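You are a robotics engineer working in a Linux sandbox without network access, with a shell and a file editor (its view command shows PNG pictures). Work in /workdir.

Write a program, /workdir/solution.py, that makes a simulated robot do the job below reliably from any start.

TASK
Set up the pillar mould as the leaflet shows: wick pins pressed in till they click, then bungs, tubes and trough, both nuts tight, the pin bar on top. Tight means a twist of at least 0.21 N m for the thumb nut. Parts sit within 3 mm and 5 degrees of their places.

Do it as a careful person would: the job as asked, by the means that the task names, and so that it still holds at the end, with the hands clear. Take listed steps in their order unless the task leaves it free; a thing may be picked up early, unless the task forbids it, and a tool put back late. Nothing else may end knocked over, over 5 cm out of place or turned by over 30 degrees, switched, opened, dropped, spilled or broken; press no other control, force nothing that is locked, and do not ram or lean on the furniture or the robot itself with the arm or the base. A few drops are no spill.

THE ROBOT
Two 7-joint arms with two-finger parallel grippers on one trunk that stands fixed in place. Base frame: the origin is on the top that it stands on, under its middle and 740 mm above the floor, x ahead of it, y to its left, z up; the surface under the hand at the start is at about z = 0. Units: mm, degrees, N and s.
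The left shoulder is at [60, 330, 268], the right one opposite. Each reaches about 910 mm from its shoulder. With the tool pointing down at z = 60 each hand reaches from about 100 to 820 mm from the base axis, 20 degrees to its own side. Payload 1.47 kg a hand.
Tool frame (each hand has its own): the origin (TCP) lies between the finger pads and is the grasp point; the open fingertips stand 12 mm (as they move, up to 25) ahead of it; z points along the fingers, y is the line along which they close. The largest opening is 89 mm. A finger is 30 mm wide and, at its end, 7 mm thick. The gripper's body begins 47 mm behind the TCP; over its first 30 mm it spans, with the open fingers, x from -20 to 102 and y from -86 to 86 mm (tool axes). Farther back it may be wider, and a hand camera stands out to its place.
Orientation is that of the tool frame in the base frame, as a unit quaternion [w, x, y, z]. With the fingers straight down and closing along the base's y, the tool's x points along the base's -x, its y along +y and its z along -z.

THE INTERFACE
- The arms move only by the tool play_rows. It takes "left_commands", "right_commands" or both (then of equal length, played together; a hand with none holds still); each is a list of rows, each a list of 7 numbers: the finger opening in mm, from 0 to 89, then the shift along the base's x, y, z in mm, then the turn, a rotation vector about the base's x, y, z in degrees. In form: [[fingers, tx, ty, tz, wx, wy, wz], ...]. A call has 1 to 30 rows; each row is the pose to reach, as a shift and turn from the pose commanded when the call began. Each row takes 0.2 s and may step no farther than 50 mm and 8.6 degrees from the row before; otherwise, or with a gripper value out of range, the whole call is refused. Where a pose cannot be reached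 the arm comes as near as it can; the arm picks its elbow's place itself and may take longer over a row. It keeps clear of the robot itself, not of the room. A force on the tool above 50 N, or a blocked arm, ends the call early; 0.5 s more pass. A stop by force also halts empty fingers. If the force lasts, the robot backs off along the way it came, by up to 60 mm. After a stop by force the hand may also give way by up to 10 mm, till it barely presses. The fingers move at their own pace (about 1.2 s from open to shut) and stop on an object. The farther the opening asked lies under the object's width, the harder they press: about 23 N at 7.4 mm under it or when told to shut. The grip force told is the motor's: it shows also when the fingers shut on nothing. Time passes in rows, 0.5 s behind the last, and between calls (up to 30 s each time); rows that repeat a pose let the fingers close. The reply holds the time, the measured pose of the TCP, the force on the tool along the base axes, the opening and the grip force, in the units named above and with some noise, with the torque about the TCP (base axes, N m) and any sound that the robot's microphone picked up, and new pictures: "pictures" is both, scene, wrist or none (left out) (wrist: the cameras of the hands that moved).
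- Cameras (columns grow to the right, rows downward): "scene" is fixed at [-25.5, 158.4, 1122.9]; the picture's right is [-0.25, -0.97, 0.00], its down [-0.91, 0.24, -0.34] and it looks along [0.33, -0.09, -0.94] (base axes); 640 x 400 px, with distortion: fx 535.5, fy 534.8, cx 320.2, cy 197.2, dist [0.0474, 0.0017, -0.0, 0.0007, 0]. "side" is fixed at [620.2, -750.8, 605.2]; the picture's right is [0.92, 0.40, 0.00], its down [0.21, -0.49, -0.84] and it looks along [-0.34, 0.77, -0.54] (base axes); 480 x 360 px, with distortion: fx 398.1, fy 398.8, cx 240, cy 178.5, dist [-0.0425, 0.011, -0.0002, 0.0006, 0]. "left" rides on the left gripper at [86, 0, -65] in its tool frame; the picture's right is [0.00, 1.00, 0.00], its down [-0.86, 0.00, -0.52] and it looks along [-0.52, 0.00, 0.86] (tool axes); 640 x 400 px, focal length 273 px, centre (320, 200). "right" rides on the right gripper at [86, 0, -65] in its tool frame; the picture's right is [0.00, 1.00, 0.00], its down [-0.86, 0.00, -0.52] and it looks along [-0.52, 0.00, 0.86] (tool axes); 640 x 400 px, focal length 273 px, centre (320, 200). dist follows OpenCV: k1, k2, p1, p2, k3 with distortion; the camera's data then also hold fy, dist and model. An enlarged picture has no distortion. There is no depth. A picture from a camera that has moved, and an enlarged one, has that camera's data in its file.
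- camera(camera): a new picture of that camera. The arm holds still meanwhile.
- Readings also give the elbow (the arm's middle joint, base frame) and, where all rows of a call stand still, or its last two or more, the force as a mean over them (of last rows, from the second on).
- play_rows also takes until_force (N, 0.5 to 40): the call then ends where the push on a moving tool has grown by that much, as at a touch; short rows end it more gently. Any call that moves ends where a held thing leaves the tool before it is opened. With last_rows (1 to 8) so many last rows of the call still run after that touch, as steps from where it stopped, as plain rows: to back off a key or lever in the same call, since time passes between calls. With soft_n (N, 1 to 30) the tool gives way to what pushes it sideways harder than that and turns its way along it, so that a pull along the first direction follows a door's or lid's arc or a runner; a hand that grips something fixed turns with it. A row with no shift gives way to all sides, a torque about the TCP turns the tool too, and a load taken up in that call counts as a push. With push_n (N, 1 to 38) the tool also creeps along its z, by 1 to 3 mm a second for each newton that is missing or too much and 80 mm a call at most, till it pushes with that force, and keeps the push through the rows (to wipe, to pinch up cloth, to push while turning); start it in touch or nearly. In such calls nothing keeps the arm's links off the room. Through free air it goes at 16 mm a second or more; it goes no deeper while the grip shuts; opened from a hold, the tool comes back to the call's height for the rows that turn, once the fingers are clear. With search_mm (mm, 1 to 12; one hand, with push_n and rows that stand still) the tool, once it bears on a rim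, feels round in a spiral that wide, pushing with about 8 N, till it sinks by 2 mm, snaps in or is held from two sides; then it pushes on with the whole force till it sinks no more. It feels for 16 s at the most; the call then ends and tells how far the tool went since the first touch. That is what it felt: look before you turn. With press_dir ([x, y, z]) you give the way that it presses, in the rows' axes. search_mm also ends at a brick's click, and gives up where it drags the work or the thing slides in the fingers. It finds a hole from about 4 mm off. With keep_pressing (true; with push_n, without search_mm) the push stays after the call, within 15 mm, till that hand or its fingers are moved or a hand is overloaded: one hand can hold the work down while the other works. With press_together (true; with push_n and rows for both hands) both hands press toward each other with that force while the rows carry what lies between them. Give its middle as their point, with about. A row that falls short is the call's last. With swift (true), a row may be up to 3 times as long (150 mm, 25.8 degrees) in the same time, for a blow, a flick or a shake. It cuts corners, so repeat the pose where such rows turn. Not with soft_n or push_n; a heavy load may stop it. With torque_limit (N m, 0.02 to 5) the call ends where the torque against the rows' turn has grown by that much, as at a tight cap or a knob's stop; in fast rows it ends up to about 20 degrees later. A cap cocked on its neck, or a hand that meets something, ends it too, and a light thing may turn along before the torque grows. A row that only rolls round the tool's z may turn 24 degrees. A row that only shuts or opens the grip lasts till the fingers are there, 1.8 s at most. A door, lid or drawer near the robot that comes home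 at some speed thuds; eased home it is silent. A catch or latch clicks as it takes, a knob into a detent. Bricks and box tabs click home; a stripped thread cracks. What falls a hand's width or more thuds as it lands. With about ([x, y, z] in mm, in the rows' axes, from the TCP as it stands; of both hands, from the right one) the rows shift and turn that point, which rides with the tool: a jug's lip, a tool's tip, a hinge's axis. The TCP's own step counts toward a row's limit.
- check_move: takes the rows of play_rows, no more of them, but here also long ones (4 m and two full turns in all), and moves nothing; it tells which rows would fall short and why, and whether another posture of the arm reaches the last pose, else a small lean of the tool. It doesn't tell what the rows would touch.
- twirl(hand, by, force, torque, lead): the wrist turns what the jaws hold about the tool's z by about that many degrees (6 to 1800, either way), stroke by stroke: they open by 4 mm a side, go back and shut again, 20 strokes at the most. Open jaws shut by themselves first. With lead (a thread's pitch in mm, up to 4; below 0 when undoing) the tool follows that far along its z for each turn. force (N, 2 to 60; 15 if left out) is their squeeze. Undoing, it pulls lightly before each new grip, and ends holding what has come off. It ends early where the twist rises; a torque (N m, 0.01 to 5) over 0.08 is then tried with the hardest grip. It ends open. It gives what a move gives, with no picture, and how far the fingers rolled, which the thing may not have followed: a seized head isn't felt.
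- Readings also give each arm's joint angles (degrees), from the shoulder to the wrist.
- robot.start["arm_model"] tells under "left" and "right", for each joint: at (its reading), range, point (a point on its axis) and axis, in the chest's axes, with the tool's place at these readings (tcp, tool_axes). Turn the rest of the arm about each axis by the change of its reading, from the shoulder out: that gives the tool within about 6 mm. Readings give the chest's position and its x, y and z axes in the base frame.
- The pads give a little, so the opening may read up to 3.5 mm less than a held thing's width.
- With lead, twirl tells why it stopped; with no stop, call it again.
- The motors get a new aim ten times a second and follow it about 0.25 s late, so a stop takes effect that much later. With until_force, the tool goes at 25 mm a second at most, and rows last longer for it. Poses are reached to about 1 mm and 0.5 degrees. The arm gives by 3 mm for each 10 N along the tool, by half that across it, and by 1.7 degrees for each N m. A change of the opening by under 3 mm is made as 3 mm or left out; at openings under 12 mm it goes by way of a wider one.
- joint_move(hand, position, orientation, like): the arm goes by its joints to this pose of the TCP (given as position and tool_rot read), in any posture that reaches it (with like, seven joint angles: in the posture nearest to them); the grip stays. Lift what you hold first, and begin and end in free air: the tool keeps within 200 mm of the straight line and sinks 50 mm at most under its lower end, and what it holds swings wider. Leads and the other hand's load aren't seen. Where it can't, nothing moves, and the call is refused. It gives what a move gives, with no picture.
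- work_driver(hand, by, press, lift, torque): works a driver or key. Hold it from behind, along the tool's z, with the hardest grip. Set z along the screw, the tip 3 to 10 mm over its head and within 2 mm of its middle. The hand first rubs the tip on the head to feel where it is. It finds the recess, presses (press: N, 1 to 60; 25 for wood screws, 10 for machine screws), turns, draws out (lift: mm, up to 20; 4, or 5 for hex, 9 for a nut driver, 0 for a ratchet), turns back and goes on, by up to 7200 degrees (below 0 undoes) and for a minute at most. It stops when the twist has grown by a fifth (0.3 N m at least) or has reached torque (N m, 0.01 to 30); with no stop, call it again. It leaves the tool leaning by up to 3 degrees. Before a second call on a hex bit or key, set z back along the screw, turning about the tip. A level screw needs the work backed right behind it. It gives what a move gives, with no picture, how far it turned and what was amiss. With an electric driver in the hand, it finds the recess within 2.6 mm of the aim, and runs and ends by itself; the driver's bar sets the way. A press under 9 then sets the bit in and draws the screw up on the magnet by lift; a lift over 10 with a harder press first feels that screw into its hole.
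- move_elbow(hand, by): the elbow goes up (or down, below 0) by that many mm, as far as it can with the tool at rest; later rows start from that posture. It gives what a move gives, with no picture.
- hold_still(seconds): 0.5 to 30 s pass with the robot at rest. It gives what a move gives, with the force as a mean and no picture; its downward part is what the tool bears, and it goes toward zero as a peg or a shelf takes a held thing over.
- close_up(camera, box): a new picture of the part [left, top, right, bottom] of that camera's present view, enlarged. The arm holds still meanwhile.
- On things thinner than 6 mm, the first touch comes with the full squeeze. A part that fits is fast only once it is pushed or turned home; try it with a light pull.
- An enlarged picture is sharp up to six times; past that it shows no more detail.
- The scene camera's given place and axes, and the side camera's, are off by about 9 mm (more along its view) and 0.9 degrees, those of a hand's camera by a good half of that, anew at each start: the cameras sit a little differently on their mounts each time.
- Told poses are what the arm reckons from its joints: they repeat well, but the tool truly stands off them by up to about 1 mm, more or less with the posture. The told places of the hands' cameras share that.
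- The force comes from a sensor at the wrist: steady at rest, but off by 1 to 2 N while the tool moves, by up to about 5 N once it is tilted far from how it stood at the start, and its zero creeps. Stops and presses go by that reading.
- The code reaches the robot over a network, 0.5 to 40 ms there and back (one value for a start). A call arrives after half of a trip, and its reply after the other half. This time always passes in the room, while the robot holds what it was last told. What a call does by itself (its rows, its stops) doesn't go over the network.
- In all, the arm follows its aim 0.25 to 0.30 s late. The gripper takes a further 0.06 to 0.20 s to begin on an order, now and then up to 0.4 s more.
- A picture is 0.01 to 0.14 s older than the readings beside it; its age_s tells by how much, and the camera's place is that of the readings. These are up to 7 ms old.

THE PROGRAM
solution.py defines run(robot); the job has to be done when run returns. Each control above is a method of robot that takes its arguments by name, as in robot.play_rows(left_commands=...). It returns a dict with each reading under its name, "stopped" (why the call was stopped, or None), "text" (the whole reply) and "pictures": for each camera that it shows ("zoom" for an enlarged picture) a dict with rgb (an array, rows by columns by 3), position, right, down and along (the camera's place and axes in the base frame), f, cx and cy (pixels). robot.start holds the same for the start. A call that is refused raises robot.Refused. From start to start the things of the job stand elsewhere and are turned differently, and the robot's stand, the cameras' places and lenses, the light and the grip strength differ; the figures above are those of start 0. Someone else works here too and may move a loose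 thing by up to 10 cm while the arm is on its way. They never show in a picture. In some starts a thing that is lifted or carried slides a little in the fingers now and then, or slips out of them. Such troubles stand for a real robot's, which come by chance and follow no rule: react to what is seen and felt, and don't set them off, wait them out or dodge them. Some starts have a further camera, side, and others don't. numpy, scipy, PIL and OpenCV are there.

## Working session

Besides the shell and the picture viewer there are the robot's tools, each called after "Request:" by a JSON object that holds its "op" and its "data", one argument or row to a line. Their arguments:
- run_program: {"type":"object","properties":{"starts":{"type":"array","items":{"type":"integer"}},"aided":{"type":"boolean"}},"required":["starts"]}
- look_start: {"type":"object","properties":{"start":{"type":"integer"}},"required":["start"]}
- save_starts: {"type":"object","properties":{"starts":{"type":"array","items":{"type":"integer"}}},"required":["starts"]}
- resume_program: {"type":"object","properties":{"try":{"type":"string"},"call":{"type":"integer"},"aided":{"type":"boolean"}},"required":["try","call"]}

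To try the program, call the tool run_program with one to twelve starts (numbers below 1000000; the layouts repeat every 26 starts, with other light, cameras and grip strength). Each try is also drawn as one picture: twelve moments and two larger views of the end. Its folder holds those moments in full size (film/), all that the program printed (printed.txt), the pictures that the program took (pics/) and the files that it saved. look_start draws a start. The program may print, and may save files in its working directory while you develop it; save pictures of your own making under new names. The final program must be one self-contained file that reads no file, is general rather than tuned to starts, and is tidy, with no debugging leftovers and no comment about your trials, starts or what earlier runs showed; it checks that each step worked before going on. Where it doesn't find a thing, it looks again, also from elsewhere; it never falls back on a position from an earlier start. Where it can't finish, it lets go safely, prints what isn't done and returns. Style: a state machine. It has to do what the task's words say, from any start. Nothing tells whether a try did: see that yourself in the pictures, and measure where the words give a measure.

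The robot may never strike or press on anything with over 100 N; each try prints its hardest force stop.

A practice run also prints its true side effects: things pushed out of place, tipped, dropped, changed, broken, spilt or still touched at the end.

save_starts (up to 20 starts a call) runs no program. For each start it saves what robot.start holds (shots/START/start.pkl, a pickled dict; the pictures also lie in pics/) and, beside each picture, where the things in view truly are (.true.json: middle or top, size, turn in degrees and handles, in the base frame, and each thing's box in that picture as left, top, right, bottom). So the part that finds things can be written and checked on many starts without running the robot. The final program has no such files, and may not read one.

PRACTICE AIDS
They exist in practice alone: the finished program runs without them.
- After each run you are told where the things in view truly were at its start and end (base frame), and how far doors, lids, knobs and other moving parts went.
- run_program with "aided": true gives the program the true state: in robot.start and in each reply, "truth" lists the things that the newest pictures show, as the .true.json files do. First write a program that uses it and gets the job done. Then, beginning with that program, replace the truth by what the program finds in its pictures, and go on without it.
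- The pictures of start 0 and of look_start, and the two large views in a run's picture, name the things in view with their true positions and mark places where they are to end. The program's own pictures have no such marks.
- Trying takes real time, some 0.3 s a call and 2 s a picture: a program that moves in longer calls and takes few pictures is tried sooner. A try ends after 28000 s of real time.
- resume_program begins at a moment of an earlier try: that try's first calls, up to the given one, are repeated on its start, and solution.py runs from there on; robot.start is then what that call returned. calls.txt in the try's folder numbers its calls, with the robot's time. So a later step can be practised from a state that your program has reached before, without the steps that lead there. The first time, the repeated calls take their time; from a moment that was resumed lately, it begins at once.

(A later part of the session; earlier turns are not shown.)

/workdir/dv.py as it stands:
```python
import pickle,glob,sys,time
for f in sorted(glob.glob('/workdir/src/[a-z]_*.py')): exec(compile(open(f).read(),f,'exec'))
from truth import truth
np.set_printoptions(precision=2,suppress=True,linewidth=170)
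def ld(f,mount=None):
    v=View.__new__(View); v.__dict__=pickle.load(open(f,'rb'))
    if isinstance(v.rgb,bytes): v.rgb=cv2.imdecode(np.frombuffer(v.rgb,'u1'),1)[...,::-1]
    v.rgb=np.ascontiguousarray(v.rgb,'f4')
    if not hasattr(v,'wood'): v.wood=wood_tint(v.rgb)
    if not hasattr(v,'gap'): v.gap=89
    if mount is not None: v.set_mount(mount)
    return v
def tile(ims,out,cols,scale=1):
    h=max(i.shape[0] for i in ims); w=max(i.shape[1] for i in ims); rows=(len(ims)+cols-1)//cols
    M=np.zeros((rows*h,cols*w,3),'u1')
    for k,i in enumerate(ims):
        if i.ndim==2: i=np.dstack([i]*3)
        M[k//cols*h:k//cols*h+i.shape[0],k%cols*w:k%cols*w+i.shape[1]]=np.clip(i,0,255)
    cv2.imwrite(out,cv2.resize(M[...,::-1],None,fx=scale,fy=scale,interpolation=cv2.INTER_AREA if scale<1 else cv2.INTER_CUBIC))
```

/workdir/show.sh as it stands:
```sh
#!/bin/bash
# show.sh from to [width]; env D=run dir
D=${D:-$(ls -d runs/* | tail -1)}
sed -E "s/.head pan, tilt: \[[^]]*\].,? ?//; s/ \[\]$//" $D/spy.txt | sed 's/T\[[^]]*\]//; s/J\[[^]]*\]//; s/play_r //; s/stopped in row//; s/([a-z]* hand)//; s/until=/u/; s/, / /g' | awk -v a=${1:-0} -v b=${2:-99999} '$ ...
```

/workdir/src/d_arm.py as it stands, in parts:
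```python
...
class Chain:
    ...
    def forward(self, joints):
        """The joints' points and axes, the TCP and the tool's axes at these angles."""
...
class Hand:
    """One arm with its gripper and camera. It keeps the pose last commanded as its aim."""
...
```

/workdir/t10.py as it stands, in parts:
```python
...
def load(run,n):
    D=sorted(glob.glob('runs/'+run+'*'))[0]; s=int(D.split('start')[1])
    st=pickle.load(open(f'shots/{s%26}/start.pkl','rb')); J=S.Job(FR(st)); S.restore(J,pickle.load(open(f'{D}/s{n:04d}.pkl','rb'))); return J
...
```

```bash
cd /workdir && cat last_exp.txt; cat until.txt; cat truth.py; ls runs/036_start27 | head -20; ls runs/036_start27/film
```

```text
def exp(job):
    R=job.room; rec=[]
    job.unlatched0=job.unlatched
    def grasp():
        plan,hand,thing=job.plan,job.hand,job.plan.thing
        if job.kind is not BUNG or plan.spot: return Job.grasp(job)
        tool=attitude(plan.yaw); r={'hand':hand.name,'slot':job.slot}
        def see(name,pose,marks,slack,span=20):
            v=hand.look(pose.point(z=marks.z),span); p=measure(v,pose,marks,slack); r[name]=(v.n,p and p.centre); return p
        for z in (190,115,64):
            hand.feel(at(thing.centre,z),tool); p=see(f'A{z}',thing,BUNG.marks,9 if z==190 else 4)
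            if p: job.shift(thing,p)
            elif z==64: hand.move(at(hand.aim,285)); return job.choose
            if z==190: hand.move(at(thing.centre,z),tool)
        hand.feel(grasp_path(thing,tool)[2],tool,3,3); see('Apre',thing,BUNG.marks,3); r['pre']=(hand.place,hand.tool)
        hand.grip(7); p=see('Apost',thing,BUNG.marks,3) or thing; r['post']=(hand.place,hand.tool)
        job.hold=Pose(hand.tool.T@(p.centre-hand.place),0)
        if r['A115'][1] is not None: job.hold.centre[0]=(hand.tool.T@(r['A115'][1]-hand.place))[0]
        R.loose.remove(thing); hand.loaded=True; hand.move(at(hand.aim,64),step=10); hand.move(at(hand.aim,285))
        job.target=R.seated(BUNG,job.slot,0.0); place,tool=job.over_slot(152); job.travel(hand,at(place,285),tool)
        for z in (242,190):
            hand.feel(at(place,z),tool)
            if z==242: see('H',job.held(),BUNG.marks,4); r['H0']=(hand.place,hand.tool)
            job.check_base(); r[f'S{z}']=(job.robot.n,R.base.point(job.slot),R.base.yaw)
        job.target=R.seated(BUNG,job.slot,0.0); place,tool=job.over_slot(152)
        for name,s in (('L',55),('R',-55)):
            hand.move(at(place,194)+s*tool[:,1]); hand.move(hand.aim-4*UP); r[name]=hand.look(job.target.point(z=130),25).n
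        hand.move(at(place,200)); hand.feel(place); hand.move(place); k=len(job.sounds)
        hand.feel(place-28*UP,tool,2,3); r['T1']=hand.look(job.target.point(z=147),10).n; r['at1']=(hand.place,hand.tool); r['s1']=job.sounds[k:]
        hand.grip(42); hand.grip(42); r['T2']=hand.look(job.target.point(z=147),10).n; r['at2']=(hand.place,hand.tool); r['s2']=job.sounds[k:]
        R.fitted.add((BUNG,job.slot)); hand.move(at(hand.aim,285)); rec.append(r); _p.dump(rec,open('acc.pkl','wb'))
        job.sounds[:]=['snap']*5
        return job.choose
    job.grasp=grasp
    try: until(job,lambda:(BUNG,100.0) in R.fitted,job.survey)
    except Stuck as e: log('NOTE stuck',e)
def until(job,cond,state=None):
    state=state or job.choose
    while state and not (state==job.choose and cond()):
        try: state=state()
        except Slipped: state=job.recover
import json,glob
def truth(s):
    T={}
    for f in glob.glob(f'/workdir/shots/{s%26}/pics/*.true.json'):
        for t in json.load(open(f))['things']: T[(t['name'],tuple(t['centre']))]=t
    o={}
    for t in T.values(): o.setdefault(t['name'].split()[-1],[]).append(t)
    return o
if __name__=='__main__':
    for s in range(26):
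        o=truth(s)
        if s==1: print(o['nut'])
        print(s,' '.join(f"{n}:"+''.join('(%d %d%s)'%(*t['centre'][:2],' %d'%t['yaw'] if n in('base','bar','trough') else '') for t in (v[:1] if n=='pin' else v)) for n,v in sorted(o.items())))
acc.pkl
calls.txt
film
film.png
m0025.pkl
m0027.pkl
m0029.pkl
m0031.pkl
m0034.pkl
m0048.pkl
m0050.pkl
m0052.pkl
m0054.pkl
m0057.pkl
m0066.pkl
m0077.pkl
m0094.pkl
m0105.pkl
m0124.pkl
m0135.pkl
00_0s.png
01_29s.png
02_55s.png
03_81s.png
04_135s.png
05_172s.png
06_206s.png
07_263s.png
08_328s.png
09_408s.png
10_505s.png
11_624s.png
```

View /workdir/start0/pics/000_scene.png

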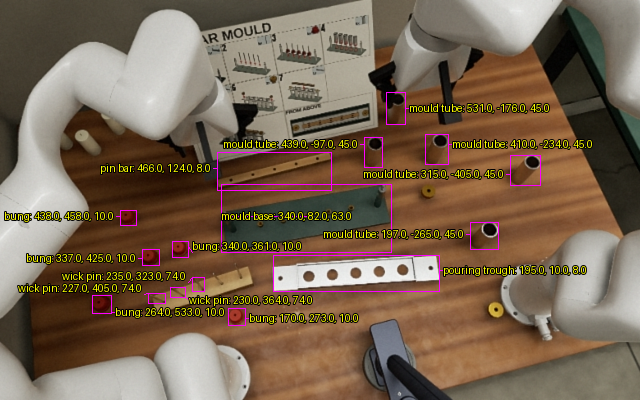

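```bash
cd /workdir && cat > t18.py <<'F'
from dv import *
ims=[]
for s in (27,30,32,39,44):
    D=f'runs/036_start{s}'; rec=pickle.load(open(D+'/acc.pkl','rb'))
    for r in rec:
        P,T=r['post']; loc=lambda p:(T.T@(p-P))[:2] if p is not None else np.array([np.nan]*2)
        P1,T1=r['at1']
        o=' '.join('%s(%.2f %.2f)'%(k,*loc(r[k][1])) for k in('A190','A115','A64','Apre','Apost'))
        PH,TH=r['H0']; h=(TH.T@(r['H'][1]-PH))[:2] if r['H'][1] is not None else [np.nan]*2
        l1=lambda p:(T1.T@(p-P1))[:2]
        print(s,r['hand'][0],int(r['slot']),o,'H(%.2f %.2f)'%tuple(h),'S242(%.2f %.2f)'%tuple(l1(r['S242'][1])),'S190(%.2f %.2f)'%tuple(l1(r['S190'][1])),r['s1'],r['s2'],r['T1'],r['T2'])
        for k in('T1','T2'):
            v=ld(f"{D}/v{r[k]:04d}.pkl"); im=np.ascontiguousarray(255*(v.rgb/255)**0.7,'u1'); cv2.putText(im,f"{s} {int(r['slot'])} {k}",(5,40),0,1.3,(255,255,0),3); ims.append(im)
tile(ims[:24],'m.png',6,0.35)
F
python3 t18.py
```

```text
27 r -100 A190(-0.84 -0.30) A115(-0.68 -0.15) A64(-0.76 -0.21) Apre(-0.35 -0.28) Apost(-0.37 -0.06) H(-0.25 -0.04) S242(-0.98 -0.55) S190(-0.68 -0.53) [] [] 252 255
27 l -50 A190(-0.33 -0.05) A115(-0.50 0.10) A64(-0.29 0.04) Apre(-0.68 0.05) Apost(-0.40 -0.15) H(-0.47 -0.15) S242(-0.06 0.04) S190(0.04 0.05) ['pop'] ['pop', 'snap', 'thud'] 292 295
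27 l 0 A190(0.06 0.20) A115(-0.20 -0.02) A64(-0.23 0.10) Apre(0.05 -0.06) Apost(0.15 -0.06) H(2.10 -0.17) S242(-0.61 0.27) S190(-0.68 0.24) [] [] 330 333
27 l 50 A190(-0.16 -0.03) A115(-0.27 0.24) A64(-0.20 -0.20) Apre(-0.20 0.04) Apost(-0.26 -0.12) H(0.77 -0.11) S242(-0.06 -0.32) S190(0.08 -0.35) [] ['thud'] 368 371
27 r 100 A190(-0.59 0.38) A115(-0.53 0.60) A64(-0.33 0.60) Apre(-0.44 0.67) Apost(-0.60 -0.05) H(-0.57 -0.07) S242(-0.55 0.29) S190(-0.75 0.04) [] ['thud'] 409 412
30 r -100 A190(0.44 0.11) A115(0.70 0.03) A64(0.18 0.17) Apre(0.14 0.34) Apost(0.12 -0.62) H(0.19 -0.54) S242(0.24 -1.24) S190(0.25 -1.37) [] ['thud'] 277 280
30 l -50 A190(0.09 -0.22) A115(0.21 -0.15) A64(-0.09 -0.28) Apre(0.27 -0.18) Apost(0.53 -0.08) H(0.25 -0.06) S242(0.14 0.39) S190(0.22 0.14) [] [] 317 320
30 l 0 A190(-0.22 0.39) A115(-0.07 0.22) A64(-0.30 0.05) Apre(-0.27 0.19) Apost(-0.23 -0.07) H(-0.39 -0.17) S242(-0.26 -0.24) S190(-0.21 -0.31) [] ['thud'] 355 358
30 l 50 A190(-0.57 0.18) A115(-0.56 -0.07) A64(-0.65 -0.28) Apre(-0.45 0.03) Apost(-0.33 0.01) H(-0.10 -0.03) S242(-1.47 -0.86) S190(-1.30 -0.54) ['pop'] ['pop', 'snap', 'thud'] 394 397
32 l -100 A190(0.36 0.44) A115(0.61 0.09) A64(0.50 0.01) Apre(0.57 -0.10) Apost(0.56 -0.28) H(0.50 -0.11) S242(1.20 0.01) S190(1.15 0.02) [] [] 338 341
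32 l -50 A190(-0.65 0.08) A115(-0.20 0.05) A64(-0.21 -0.03) Apre(-0.30 -0.21) Apost(-0.26 -0.03) H(-0.35 -0.08) S242(0.05 0.00) S190(0.05 -0.37) [] ['thud'] 379 382
32 l 0 A190(-0.18 -0.24) A115(-0.40 -0.45) A64(-0.28 -0.58) Apre(-0.29 -0.45) Apost(-0.07 -0.21) H(-0.17 -0.26) S242(-0.79 -0.01) S190(-0.86 -0.20) [] [] 417 420
32 l 50 A190(-0.33 -0.01) A115(-0.46 -0.12) A64(-0.14 -0.44) Apre(-0.51 -0.34) Apost(-0.17 -0.11) H(-0.07 -0.09) S242(-0.66 -0.07) S190(-0.74 -0.22) [] ['thud'] 488 491
39 l -100 A190(-0.12 1.11) A115(-0.06 1.20) A64(-0.24 1.13) Apre(-0.07 1.52) Apost(0.18 0.30) H(-0.27 0.29) S242(0.25 0.28) S190(-0.13 0.35) [] [] 277 280
39 l -50 A190(-0.01 0.05) A115(-0.08 0.25) A64(-0.07 0.39) Apre(-0.65 0.45) Apost(-0.44 0.36) H(-0.41 0.24) S242(0.28 0.41) S190(0.42 0.70) ['pop'] ['pop', 'snap', 'thud'] 315 318
39 l 0 A190(0.10 -0.82) A115(-0.25 -0.57) A64(-0.36 -0.33) Apre(-0.59 -0.42) Apost(-0.55 0.25) H(-0.13 0.39) S242(-0.58 0.30) S190(-0.70 0.48) [] ['thud'] 353 356
39 l 50 A190(0.37 -0.47) A115(0.12 -0.39) A64(-0.04 -0.05) Apre(-0.22 -0.01) Apost(-0.05 0.32) H(0.12 0.35) S242(-0.50 0.10) S190(-0.80 0.15) ['pop'] ['pop', 'snap'] 392 395
39 l 100 A190(0.17 0.36) A115(0.01 0.51) A64(-0.14 0.53) Apre(-0.36 0.57) Apost(-0.14 0.35) H(-0.36 0.34) S242(0.03 1.02) S190(-0.00 0.88) ['pop'] ['pop', 'snap', 'thud'] 462 465
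44 l -100 A190(-0.11 0.34) A115(-0.03 0.57) A64(-0.28 0.18) Apre(-0.11 0.50) Apost(-0.17 -0.23) H(-0.04 -0.32) S242(-1.00 -0.35) S190(-0.97 -0.35) [] ['thud'] 332 335
44 l -50 A190(0.11 0.10) A115(0.23 -0.44) A64(0.14 -0.01) Apre(0.11 -0.17) Apost(0.04 -0.13) H(-0.09 -0.21) S242(-0.30 -0.41) S190(-0.37 -0.56) [] ['thud'] 373 376
44 l 0 A190(0.04 0.27) A115(-0.12 0.27) A64(-0.31 0.09) Apre(-0.20 0.11) Apost(-0.16 -0.11) H(-0.15 -0.08) S242(-0.42 -0.24) S190(-0.41 -0.66) [] ['thud'] 411 414
44 l 50 A190(-0.09 0.49) A115(-0.03 0.64) A64(-0.31 0.27) Apre(-0.25 0.23) Apost(-0.06 -0.20) H(0.08 -0.22) S242(-0.22 -0.12) S190(-0.24 -0.10) [] [] 449 452
44 l 100 A190(-0.10 0.22) A115(-0.33 0.05) A64(-0.07 0.18) Apre(-0.00 -0.26) Apost(-0.03 -0.16) H(-0.02 -0.14) S242(-0.29 -0.43) S190(-0.19 -0.43) [] ['thud'] 521 524
```

View /workdir/m.png

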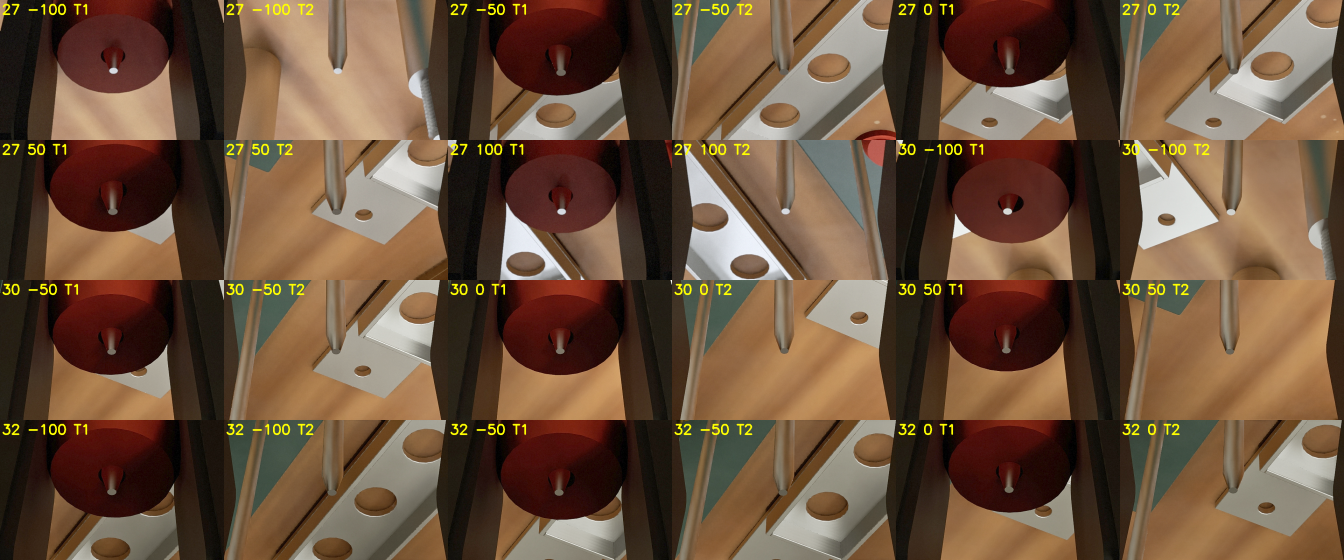

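```bash
cd /workdir && for d in runs/03[016]_*; do b=$(grep -h '# mount' $d/spy.txt | tail -1 | sed 's/.*\] //'); l=$(grep -h 'search leaflet' $d/spy.txt | head -1 | cut -d' ' -f8-); echo "$(basename $d) $b | $l"; done; grep -H -E 'left the tool' runs/*/spy.txt | sed -E 's/J\[[^]]*\]//; s/T\[[^]]*\]//' | cut -c1-260
```

```text
030_start0 (339.1 82.0 0 86.0) 668.0 | (532.5 72.5 0 90.0) (22.5 -587.5 0 0.0) (-79.5 681.5 0 177.5)
030_start3 (330.0 200.5 0 90.1) 820.0 | (529.5 227.5 0 90.0) (679.5 536.5 0 37.5) (184.5 -441.5 0 0.0) (679.5 20.5 0 177.5)
031_start27 (337.6 -125.6 0 92.2) 536.0 | (505.5 -77.5 0 87.5) (679.5 -728.5 0 5.0) (679.5 -335.5 0 162.5)
031_start28 (361.8 228.8 0 92.7) 828.0 | (523.5 169.5 0 90.0) (679.5 457.5 0 30.0) (679.5 -34.5 0 177.5)
031_start30 (338.2 -90.9 0 90.0) 540.0 | (517.5 -100.5 0 90.0) (679.5 -724.5 0 5.0)
031_start32 (333.4 200.4 0 89.6) 832.0 | (508.5 167.5 0 90.0) (667.5 467.5 0 32.5) (679.5 -36.5 0 177.5)
031_start34 (297.5 37.3 0 85.9) 684.0 | (427.5 100.5 0 90.0) (-58.5 694.5 0 177.5) (622.5 685.5 0 177.5) (604.5 394.5 0 27.5) (346.5 688.5 0 177.5)
031_start37  | 
031_start39 (324.0 96.4 0 90.9) 728.0 | (532.5 96.5 0 90.0) (49.5 -536.5 0 0.0)
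031_start41  | 
031_start44 (333.0 216.6 0 87.5) 836.0 | (508.5 255.5 0 92.5) (679.5 51.5 0 177.5)
031_start46 (334.5 2.5 0 85.0) 624.0 | (523.5 -22.5 0 90.0) (436.5 -637.5 0 0.0) (679.5 634.5 0 177.5) (310.5 637.5 0 177.5)
031_start47 (333.6 15.6 0 89.9) 632.0 | (520.5 51.5 0 87.5)
031_start51 (286.3 58.0 0 88.2) 672.0 | (478.5 34.5 0 90.0) (79.5 -589.5 0 2.5) (547.5 -589.5 0 0.0)
036_start27 (337.5 -125.7 0 92.3) 524.0 | (505.5 -77.5 0 87.5) (673.5 -737.5 0 0.0) (349.5 -737.5 0 0.0) (679.5 -335.5 0 162.5)
036_start28 (361.6 228.8 0 93.0) 824.0 | (520.5 171.5 0 90.0) (679.5 456.5 0 30.0) (679.5 -35.5 0 177.5)
036_start30 (338.3 -90.8 0 89.3) 524.0 | (517.5 -104.5 0 90.0) (511.5 -740.5 0 0.0) (172.5 -737.5 0 0.0)
036_start32 (333.5 200.3 0 89.5) 822.0 | (508.5 166.5 0 90.0) (673.5 472.5 0 32.5) (679.5 -37.5 0 177.5)
036_start37 (330.1 50.0 0 90.0) 676.0 | (295.5 56.5 0 90.0)
036_start39 (324.0 96.3 0 91.0) 724.0 | (532.5 95.5 0 90.0) (49.5 -540.5 0 0.0)
036_start41 (339.6 -121.0 0 89.4) 524.0 | (529.5 -173.5 0 90.0) (679.5 534.5 0 177.5) (679.5 -461.5 0 150.0) (412.5 537.5 0 177.5) (4.5 537.5 0 177.5)
036_start44 (333.0 216.6 0 87.6) 824.0 | (508.5 258.5 0 92.5) (679.5 51.5 0 177.5)
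runs/031_start47/spy.txt:67 joint_ l t112.2 [334.6, -85.6, 276.1] F[0.3, 0.1, -0.3]  g0.0  ['heard: thud', 'stopped (left hand): the held thing left the tool; the commanded pose is now the measured one']
runs/031_start51/spy.txt:314 play_r l until=4.0 t518.2 [174.5, 97.5, 153.4] F[0.1, -0.4, -0.9]  g7.6  ['heard: thud', 'stopped in row 26 (left hand): the held thing left the tool; the commanded pose is now the measured one']
runs/036_start28/spy.txt:103 joint_ l t188.1 [381.7, 223.2, 287.7] F[-0.2, -2.3, -1.0]  g0.0  ['heard: thud, thud', 'stopped (left hand): the held thing left the tool; the commanded pose is now the measured one']
runs/036_start41/spy.txt:151 joint_ r t249.4 [260.0, -20.6, 280.9] F[0.7, -0.7, 0.3]  g0.0  ['heard: thud', 'stopped (right hand): the held thing left the tool; the commanded pose is now the measured one']
```

```bash
cd /workdir && D=runs/036_start28 ./show.sh 92 110 170; D=runs/036_start41 ./show.sh 144 156 170; D=runs/036_start39 ./brief.sh 036_start39 | head -12
```

```text
92 l t169.4 [257.3 405.1 284.4] F[0.1 -0.1 0.0]  g23.6 
   # search block 93 (265.0 486.0 0 85.0)
   # > approach -> grasp
95 l u4.0 t174.7 [256.7 405.2 179.6] F[0.0 0.0 0.1]  g23.6 
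   # marks 96 r2.7 -80:1.2,0.5 -40:0.6,0.8
97 l u4.0 t175.4 [257.6 406.4 179.8] F[0.0 0.0 0.2]  g23.6 
98 l u3 t180.8 [257.8 406.0 107.8] F[0.2 -0.1 0.3]  g23.6 
99 l t182.3 [257.8 405.9 107.7] F[0.2 0.0 0.2]  g4.0 
   # > grasp -> lift
100 l t184.4 [257.6 406.0 180.0] F[0.1 0.1 -0.1]  g4.0 
101 l t185.6 [257.7 405.9 285.4] F[0.3 -0.1 -0.2]  g4.0 
   # hold [ -0.2   0.  101.7] 210.08
   # > lift -> carry
102 l t186.5 [314.4 427.5 285.2] F[-0.1 -0.1 0.1]  g4.0 
103 joint_ l t188.1 [381.7 223.2 287.7] F[-0.2 -2.3 -1.0]  g0.0  ['heard: thud thud' 'stopped : the held thing left the tool; the commanded pose is now the measured one']
   # NOTE stuck the pin slipped out
   # END real 363
   # marks 144 r2.7 40:-3.3,-0.2
145 r u4.0 t236.3 [128.3 104.0 179.9] F[-0.4 0.4 0.0]  g24.1 
146 r u3 t241.6 [127.9 103.9 108.1] F[-0.5 0.3 0.0]  g24.1 
147 r t243.2 [128.1 103.8 108.0] F[0.2 0.1 0.1]  g4.1 
   # > grasp -> lift
148 r t245.4 [127.5 103.1 180.6] F[-0.5 0.4 -0.2]  g4.1 
149 r t246.5 [118.3 76.9 284.8] F[-0.4 0.4 0.3]  g4.1 
   # hold [-24.7  -0.   99. ] 209.82
   # > lift -> carry
150 r t247.5 [166.1 40.5 284.8] F[-0.6 0.3 -0.2]  g4.1 
151 joint_ r t249.4 [260.0 -20.6 280.9] F[0.7 -0.7 0.3]  g0.0  ['heard: thud' 'stopped : the held thing left the tool; the commanded pose is now the measured one']
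   # NOTE stuck the pin slipped out
   # END real 520
== 036_start39
63: trough -100 l (228 79) RELAY T25.7
87: pin -100 l (255 379) T161.3 T159.7 {out 147.7} T160.8 ppp SNAP@118
121: pin -50 l (241 418) T115.5 ppp SNAP@146
149: pin 0 l (228 453) T116.1 ppp SNAP@174
177: pin 50 l (214 490) T115.1 ppp SNAP@203
206: pin 100 l (200 528) T121.9 T121.8 T113.5 {out 101.5} T114.8 ppp SNAP@240
243: bung -100 l (470 262)
281: bung -50 l (410 351) POP@314 SNAP, THUD@316
319: bung 0 l (372 423) THUD@354
357: bung 50 l (464 462) POP@391 SNAP@393
396: bung 100 l (144 192) lean15 RELAY T36.8
```

```bash
cd /workdir && tail -22 runs/036_start30/spy.txt | sed -E 's/T\[[^]]*\]//' | cut -c1-330; echo; tail -8 runs/036_start32/spy.txt | sed -E 's/T\[[^]]*\]//' | cut -c1-330; ls runs/036_start30/film
```

```text
406 play_r l until=4.0 t612.3 [191.8, 328.3, 65.5] F[-0.4, -1.0, 0.1]  g41.9 J[30, -32, -5, 175, -20, 64, 160]
407 close_ l
   # marks 407 r2.25 0:-4.5,2.1
408 play_r l until=4.0 t613.3 [186.7, 331.2, 65.1] F[-0.4, -1.2, 0.0]  g41.9 J[30, -34, -5, 176, -20, 65, 160]
409 play_r l until=3 t615.9 [187.4, 331.3, 35.6] F[-0.4, -0.9, 0.1]  g41.9 J[29, -24, -5, 177, -23, 54, 163]
410 close_ l
   # marks 410 r2.25 0:-0.1,0.5
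411 play_r l t617.5 [187.2, 331.0, 36.3] F[-0.8, -1.1, 2.5]  g20.8 J[29, -24, -5, 177, -23, 55, 163]
   # > grasp -> lift
412 close_ l
   # marks 412 r2.25 0:-0.3,0.1
413 play_r l t618.9 [186.6, 330.9, 65.7] F[-0.7, -0.9, -0.3]  g20.8 J[30, -34, -4, 176, -20, 65, 160]
414 play_r l t620.8 [250.6, 220.9, 285.7] F[-0.3, -1.0, 0.1]  g20.8 J[36, -27, 4, 132, -9, 103, 160]
   # hold [-14.3  -0.2  33.7] 59.97
   # > lift -> set_down
415 play_r l t621.8 [303.2, 190.7, 285.0] F[-0.7, -0.8, -0.2]  g20.8 J[35, -15, 4, 123, -10, 100, 159]
416 joint_ l t627.4 [323.2, 367.2, 285.3] F[0.1, 0.2, -0.5]  g20.8 J[-33, -55, 0, 155, 31, 76, -85]
417 hold_s r secon=0.5 t628.4 [190.6, -686.9, 380.3] F[0.5, 0.9, 0.2]  g41.6 J[-70, -18, 1, 110, 0, 88, 0]
418 play_r l t629.5 [218.1, 421.3, 281.6] F[0.1, 0.5, -0.5]  g20.8 J[-42, -64, -16, 156, 15, 90, -95] ['the left wrist leant on something, up to 36 N']
419 play_r l t630.6 [217.7, 419.4, 282.5] F[0.1, 0.5, -0.4]  g20.8 J[-42, -64, -16, 156, 15, 90, -95] ['the left wrist leant on something, up to 74 N', 'stopped in row 1 (left hand): the arm was blocked (hand on something outside); the commanded pose is now the measured one']
   # NOTE stuck the arm met something on its way
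   # END real 1231

506 close_ l
   # marks 506 r2.25 0:-0.3,-0.1
507 play_r l t770.8 [149.3, 424.2, 65.5] F[0.8, -1.1, 1.3]  g20.8 J[-13, -33, -8, 176, -22, 65, 161]
508 play_r l t772.9 [272.7, 391.7, 286.0] F[1.1, -1.0, 1.3]  g20.8 J[-6, -27, 1, 132, -10, 102, 160]
   # hold [-13.9  -0.2  33.4] 14.91
   # > lift -> set_down
509 play_r l t774.0 [330.5, 408.5, 284.9] F[0.9, -1.1, 1.8]  g20.8 J[-7, -15, 1, 123, -10, 100, 159]
510 joint_move REFUSED it found no way there; nothing moved
00_0s.png
01_23s.png
02_50s.png
03_74s.png
04_131s.png
05_166s.png
06_216s.png
07_273s.png
08_339s.png
09_422s.png
10_524s.png
11_631s.png
```

```bash
cd /workdir && cat > t19.py <<'F'
from dv import *
st=pickle.load(open('shots/4/start.pkl','rb'))
class FR:
    start=st
h=Hand(FR,'left',[])
for j in ([-42,-64,-16,156,15,90,-95],[0,-10,0,140,0,50,0]):
    P,A,t,T=h.chain.forward(np.array(j,float)); print(P,A,t,sep='\n'); print('in tool',(P[3:]-t)@T, A[3:]@T)
import json
for t in json.load(open('shots/4/pics/000_scene.true.json'))['things']:
    if t['name'] not in globals().setdefault('seen',set()): seen.add(t['name']); print(t)
F
python3 t19.py
```

```text
[[  59.9   330.1   267.9 ]
 [  59.9   330.1   267.9 ]
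 [-135.88  153.87  396.36]
 [-129.07  179.41  441.71]
 [  85.95  450.94  499.89]
 [  85.95  450.94  499.89]
 [ 169.15  473.03  411.75]]
[[ 0.    0.   -1.  ]
 [-0.67  0.74  0.  ]
 [ 0.67  0.6  -0.44]
 [-0.73  0.63 -0.25]
 [-0.66 -0.75  0.05]
 [-0.67  0.56 -0.49]
 [-0.34  0.36  0.87]]
[219.88 419.52 281.36]
in tool [[  16.44  418.67 -171.98]
 [   6.54   75.67 -246.81]
 [   6.54   75.67 -246.81]
 [  -0.01    0.   -149.8 ]] [[-0.96  0.08 -0.26]
 [ 0.09  1.   -0.  ]
 [-1.    0.09  0.  ]
 [ 0.   -0.   -1.  ]]
[[ 59.9  330.1  267.9 ]
 [ 59.9  330.1  267.9 ]
 [  9.   330.14 556.51]
 [ 60.69 330.09 565.6 ]
 [372.91 330.1  404.78]
 [372.91 330.1  404.78]
 [448.88 330.04 307.79]]
[[ 0.    0.   -1.  ]
 [-0.    1.    0.  ]
 [ 0.17 -0.   -0.98]
 [-0.    1.   -0.  ]
 [-0.77  0.    0.64]
 [ 0.    1.   -0.  ]
 [-0.   -0.    1.  ]]
[448.91 330.04 157.99]
in tool [[-388.17   -0.06 -407.66]
 [ -75.97   -0.06 -246.81]
 [ -75.97   -0.06 -246.81]
 [  -0.01    0.   -149.8 ]] [[ 0.   -1.    0.  ]
 [-0.77 -0.   -0.64]
 [ 0.   -1.    0.  ]
 [ 0.   -0.   -1.  ]]
{'name': 'mould base', 'centre': [339.0, -92.0, 63.0], 'size': [360.0, 90.0, 126.0], 'yaw': -90.0, 'tilt': 0, 'foot_top_z': [0.0, 126.0], 'box': [227, 152, 376, 261]}
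{'name': 'bung', 'centre': [405.0, 411.0, 10.0], 'size': [34.0, 34.0, 20.0], 'yaw': -57.0, 'tilt': 0, 'foot_top_z': [0.0, 20.0]}
{'name': 'mould tube', 'centre': [482.0, -350.0, 45.0], 'size': [32.0, 32.0, 90.0], 'yaw': 12.0, 'tilt': 0, 'foot_top_z': [0.0, 90.0], 'box': [354, 88, 369, 119]}
{'name': 'pouring trough', 'centre': [226.0, -148.0, 8.0], 'size': [350.0, 52.0, 16.0], 'yaw': -91.0, 'tilt': 0, 'foot_top_z': [0.0, 16.0], 'box': [277, 190, 416, 281]}
{'name': 'pin bar', 'centre': [448.0, -180.0, 8.0], 'size': [260.0, 18.0, 16.0], 'yaw': -104.0, 'tilt': 0, 'foot_top_z': [0.0, 16.0], 'box': [258, 134, 361, 173]}
{'name': 'wick pin', 'centre': [203.0, 236.0, 74.0], 'size': [4.0, 4.0, 135.0], 'yaw': 56.0, 'tilt': 2, 'foot_top_z': [6.0, 141.0], 'box': [192, 323, 205, 330]}
```

```bash
cd /workdir && python3 -c "
import cv2,glob,numpy as np
ims=[cv2.imread(f) for f in [sorted(glob.glob('runs/036_start30/film/*.png'))[-1],sorted(glob.glob('runs/036_start41/film/*.png'))[-1]]]
print([i.shape for i in ims]); cv2.imwrite('m.png',np.hstack(ims))"
```

```text
[(400, 640, 3), (400, 640, 3)]
```

View /workdir/m.png

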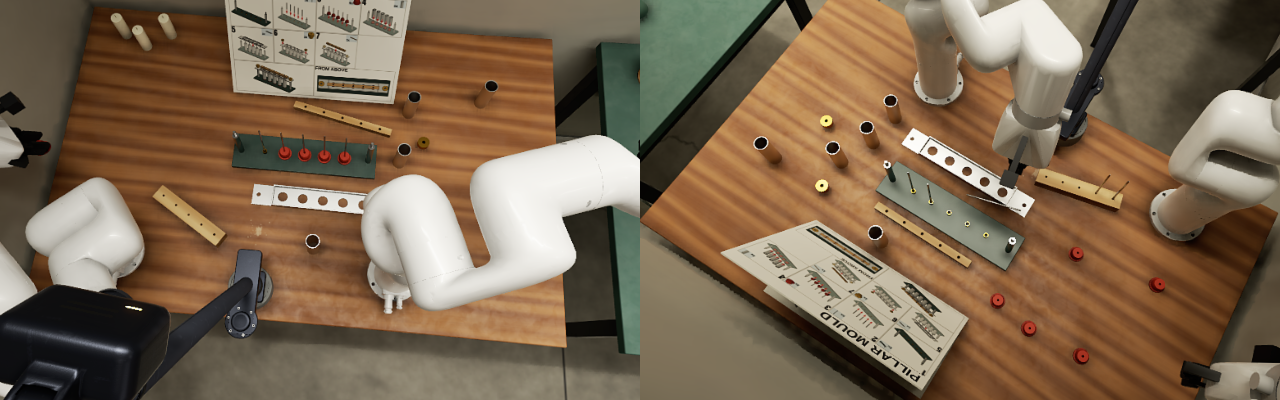

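```bash
cd /workdir && D=runs/036_start39 ./show.sh 87 120 130; D=runs/031_start51 ./show.sh 300 316 130; grep -l -i -E "slid|slip" runs/036_*/printed.txt runs/031_*/printed.txt; cat runs/036_start39/printed.txt | head; head -5 runs/036_start39/calls.txt
```

```text
87 l t161.8 [219.1 94.6 284.3] F[0.3 -0.2 -0.3]  g61.6 
   # > set_down -> choose
   # PLAN pin -100.0 left (255.4 378.8 6 110.0) lean 0.0 yaw 140 121 room 14.0 spot None real 313
   # > choose -> approach
88 joint_ l t164.2 [342.5 401.2 284.7] F[-0.1 0.2 -0.1]  g61.6 
89 hold_s r secon=0.5 t165.3 [190.2 -686.8 379.9] F[0.4 -0.3 0.0]  g88.7 
90 l t166.4 [255.2 378.5 284.3] F[-0.2 0.2 0.1]  g61.6 
91 l t168.0 [255.4 378.5 284.3] F[0.0 0.0 0.1]  g23.6 
   # search block 92 (229.0 452.0 0 110.0)
   # > approach -> grasp
94 l u4.0 t173.3 [255.0 379.1 180.2] F[-0.1 0.1 0.0]  g23.6 
   # marks 95 r2.7 -80:0.1,0.8 -40:-0.5,1.1 0:-1.1,1.5
96 l u4.0 t174.2 [255.4 380.0 180.0] F[0.1 0.2 0.1]  g23.6 
97 l u3 t179.5 [255.4 380.3 107.6] F[0.1 -0.2 0.0]  g23.6 
98 l t181.1 [255.0 380.1 108.6] F[-0.1 0.1 -0.1]  g4.0 
   # > grasp -> lift
99 l t183.2 [255.0 379.9 180.2] F[-0.2 -0.1 -0.3]  g4.0 
100 l t184.4 [255.2 380.4 285.5] F[0.0 0.0 -0.5]  g4.0 
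   # hold [  0.1  -0.  102.6] 330.48
   # > lift -> carry
101 l t185.7 [343.1 402.3 284.9] F[-0.2 0.1 -0.2]  g4.0 
102 joint_ l t187.8 [325.5 -4.2 284.9] F[0.1 0.2 -0.2]  g4.0 
103 hold_s r secon=0.5 t188.9 [190.1 -686.9 379.9] F[0.4 -0.3 -0.1]  g88.7 
104 l u4.0 t193.2 [325.9 -3.5 189.6] F[0.3 -0.1 -0.4]  g4.0 
   # marks 106 r5.3 -100:-0.5,-0.2 -50:-0.3,-0.1
   # > carry -> feed
107 l t194.2 [325.4 -3.2 190.0] F[-0.1 0.0 -0.3]  g4.0 
108 l u4.0 t196.3 [325.8 -4.3 161.3] F[0.1 -0.3 0.3]  g3.6  [' 8 : TOUCH']
109 l t197.1 [325.3 -3.4 174.5] F[0.1 0.1 -0.3]  g3.6 
110 l u4.0 t198.6 [305.3 -4.1 183.0] F[0.1 -0.2 -0.3]  g3.6 
111 l u3 t201.5 [305.3 -4.1 159.7] F[0.2 -0.3 0.2]  g3.6  [' 12 : TOUCH']
112 l t202.2 [305.2 -4.1 175.5] F[0.1 -0.6 0.0]  g3.6 
   # NOTE out 147.7
113 l t203.1 [326.2 -4.8 176.5] F[-0.2 0.0 -0.3]  g3.6 
114 l u4.0 t203.9 [325.9 -4.9 176.3] F[-0.3 -0.1 -0.2]  g3.6 
115 l u3 t206.4 [325.6 -5.7 160.8] F[0.4 -0.3 0.5]  g3.6  [' 9 : TOUCH']
   # > feed -> press
116 l push_=7 press=[0 0 -1] t207.8 [326.5 -5.1 160.6] F[0.3 -0.5 7.8]  g3.6 
117 l push_=12 press=[0 0 -1] t209.1 [326.6 -4.9 160.4] F[0.7 -0.8 11.9]  g3.6 
118 l push_=15 press=[0 0 -1] t210.5 [324.8 -2.2 157.8] F[-0.6 0.8 12.9]  g3.6  ['heard: snap']
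   # > press -> let_go
119 l t212.7 [323.7 -0.7 157.7] F[0.1 -0.2 -0.2]  g23.9 
120 l t213.7 [323.1 -0.7 182.9] F[-0.1 0.1 -0.3]  g23.9 
301 l u4.0 t497.3 [-24.5 128.5 131.6] F[-0.3 -0.4 -0.4]  g41.6 
302 l u4.0 t500.7 [-6.8 124.2 64.1] F[-0.3 -0.2 -0.7]  g41.6 
   # marks 303 r2.25 0:-5.7,-0.2
304 l t501.4 [-12.9 123.9 64.2] F[-0.2 -0.2 -0.8]  g41.6 
305 l u3 t504.0 [-13.0 123.2 35.2] F[-0.1 -0.3 -0.5]  g41.6 
306 l t505.5 [-13.2 123.1 35.5] F[-0.3 -0.3 0.6]  g20.7 
   # > grasp -> lift
   # marks 307 r2.25 0:0.0,0.1
308 l t506.7 [-13.2 123.5 64.3] F[0.0 -0.1 -0.7]  g20.7 
309 l t508.4 [-67.2 138.7 274.7] F[-0.1 -0.2 -1.0]  g20.7 
   # hold [-7.3 -0.1 34.8] 194.96
   # > lift -> set_down
310 l t510.5 [157.8 -10.9 274.7] F[0.0 -0.2 -0.9]  g20.7 
311 joint_ l t512.0 [157.0 52.3 275.0] F[0.6 -0.4 -0.7]  g20.7 
312 l t512.7 [147.1 80.8 275.3] F[0.5 -0.3 -0.6]  g20.7 
   # marks 313 r2.25 0:-0.3,-0.1
   # slid (array([-0.2 -0.1 -0.1]) 0.0)
314 l u4.0 t518.2 [174.5 97.5 153.4] F[0.1 -0.4 -0.9]  g7.6  ['heard: thud' ' 26 : the held thing left the tool; the commanded pos
315 l u3 t524.8 [185.1 103.1 95.1] F[0.2 -0.3 -0.6]  g7.6 
316 l u3 t531.3 [194.7 108.9 36.5] F[0.2 -0.3 -0.5]  g7.6 
1 3.4 s joint_move
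2 4.4 s hold_still
3 4.5 s camera
4 6.3 s joint_move
5 7.3 s hold_still
```

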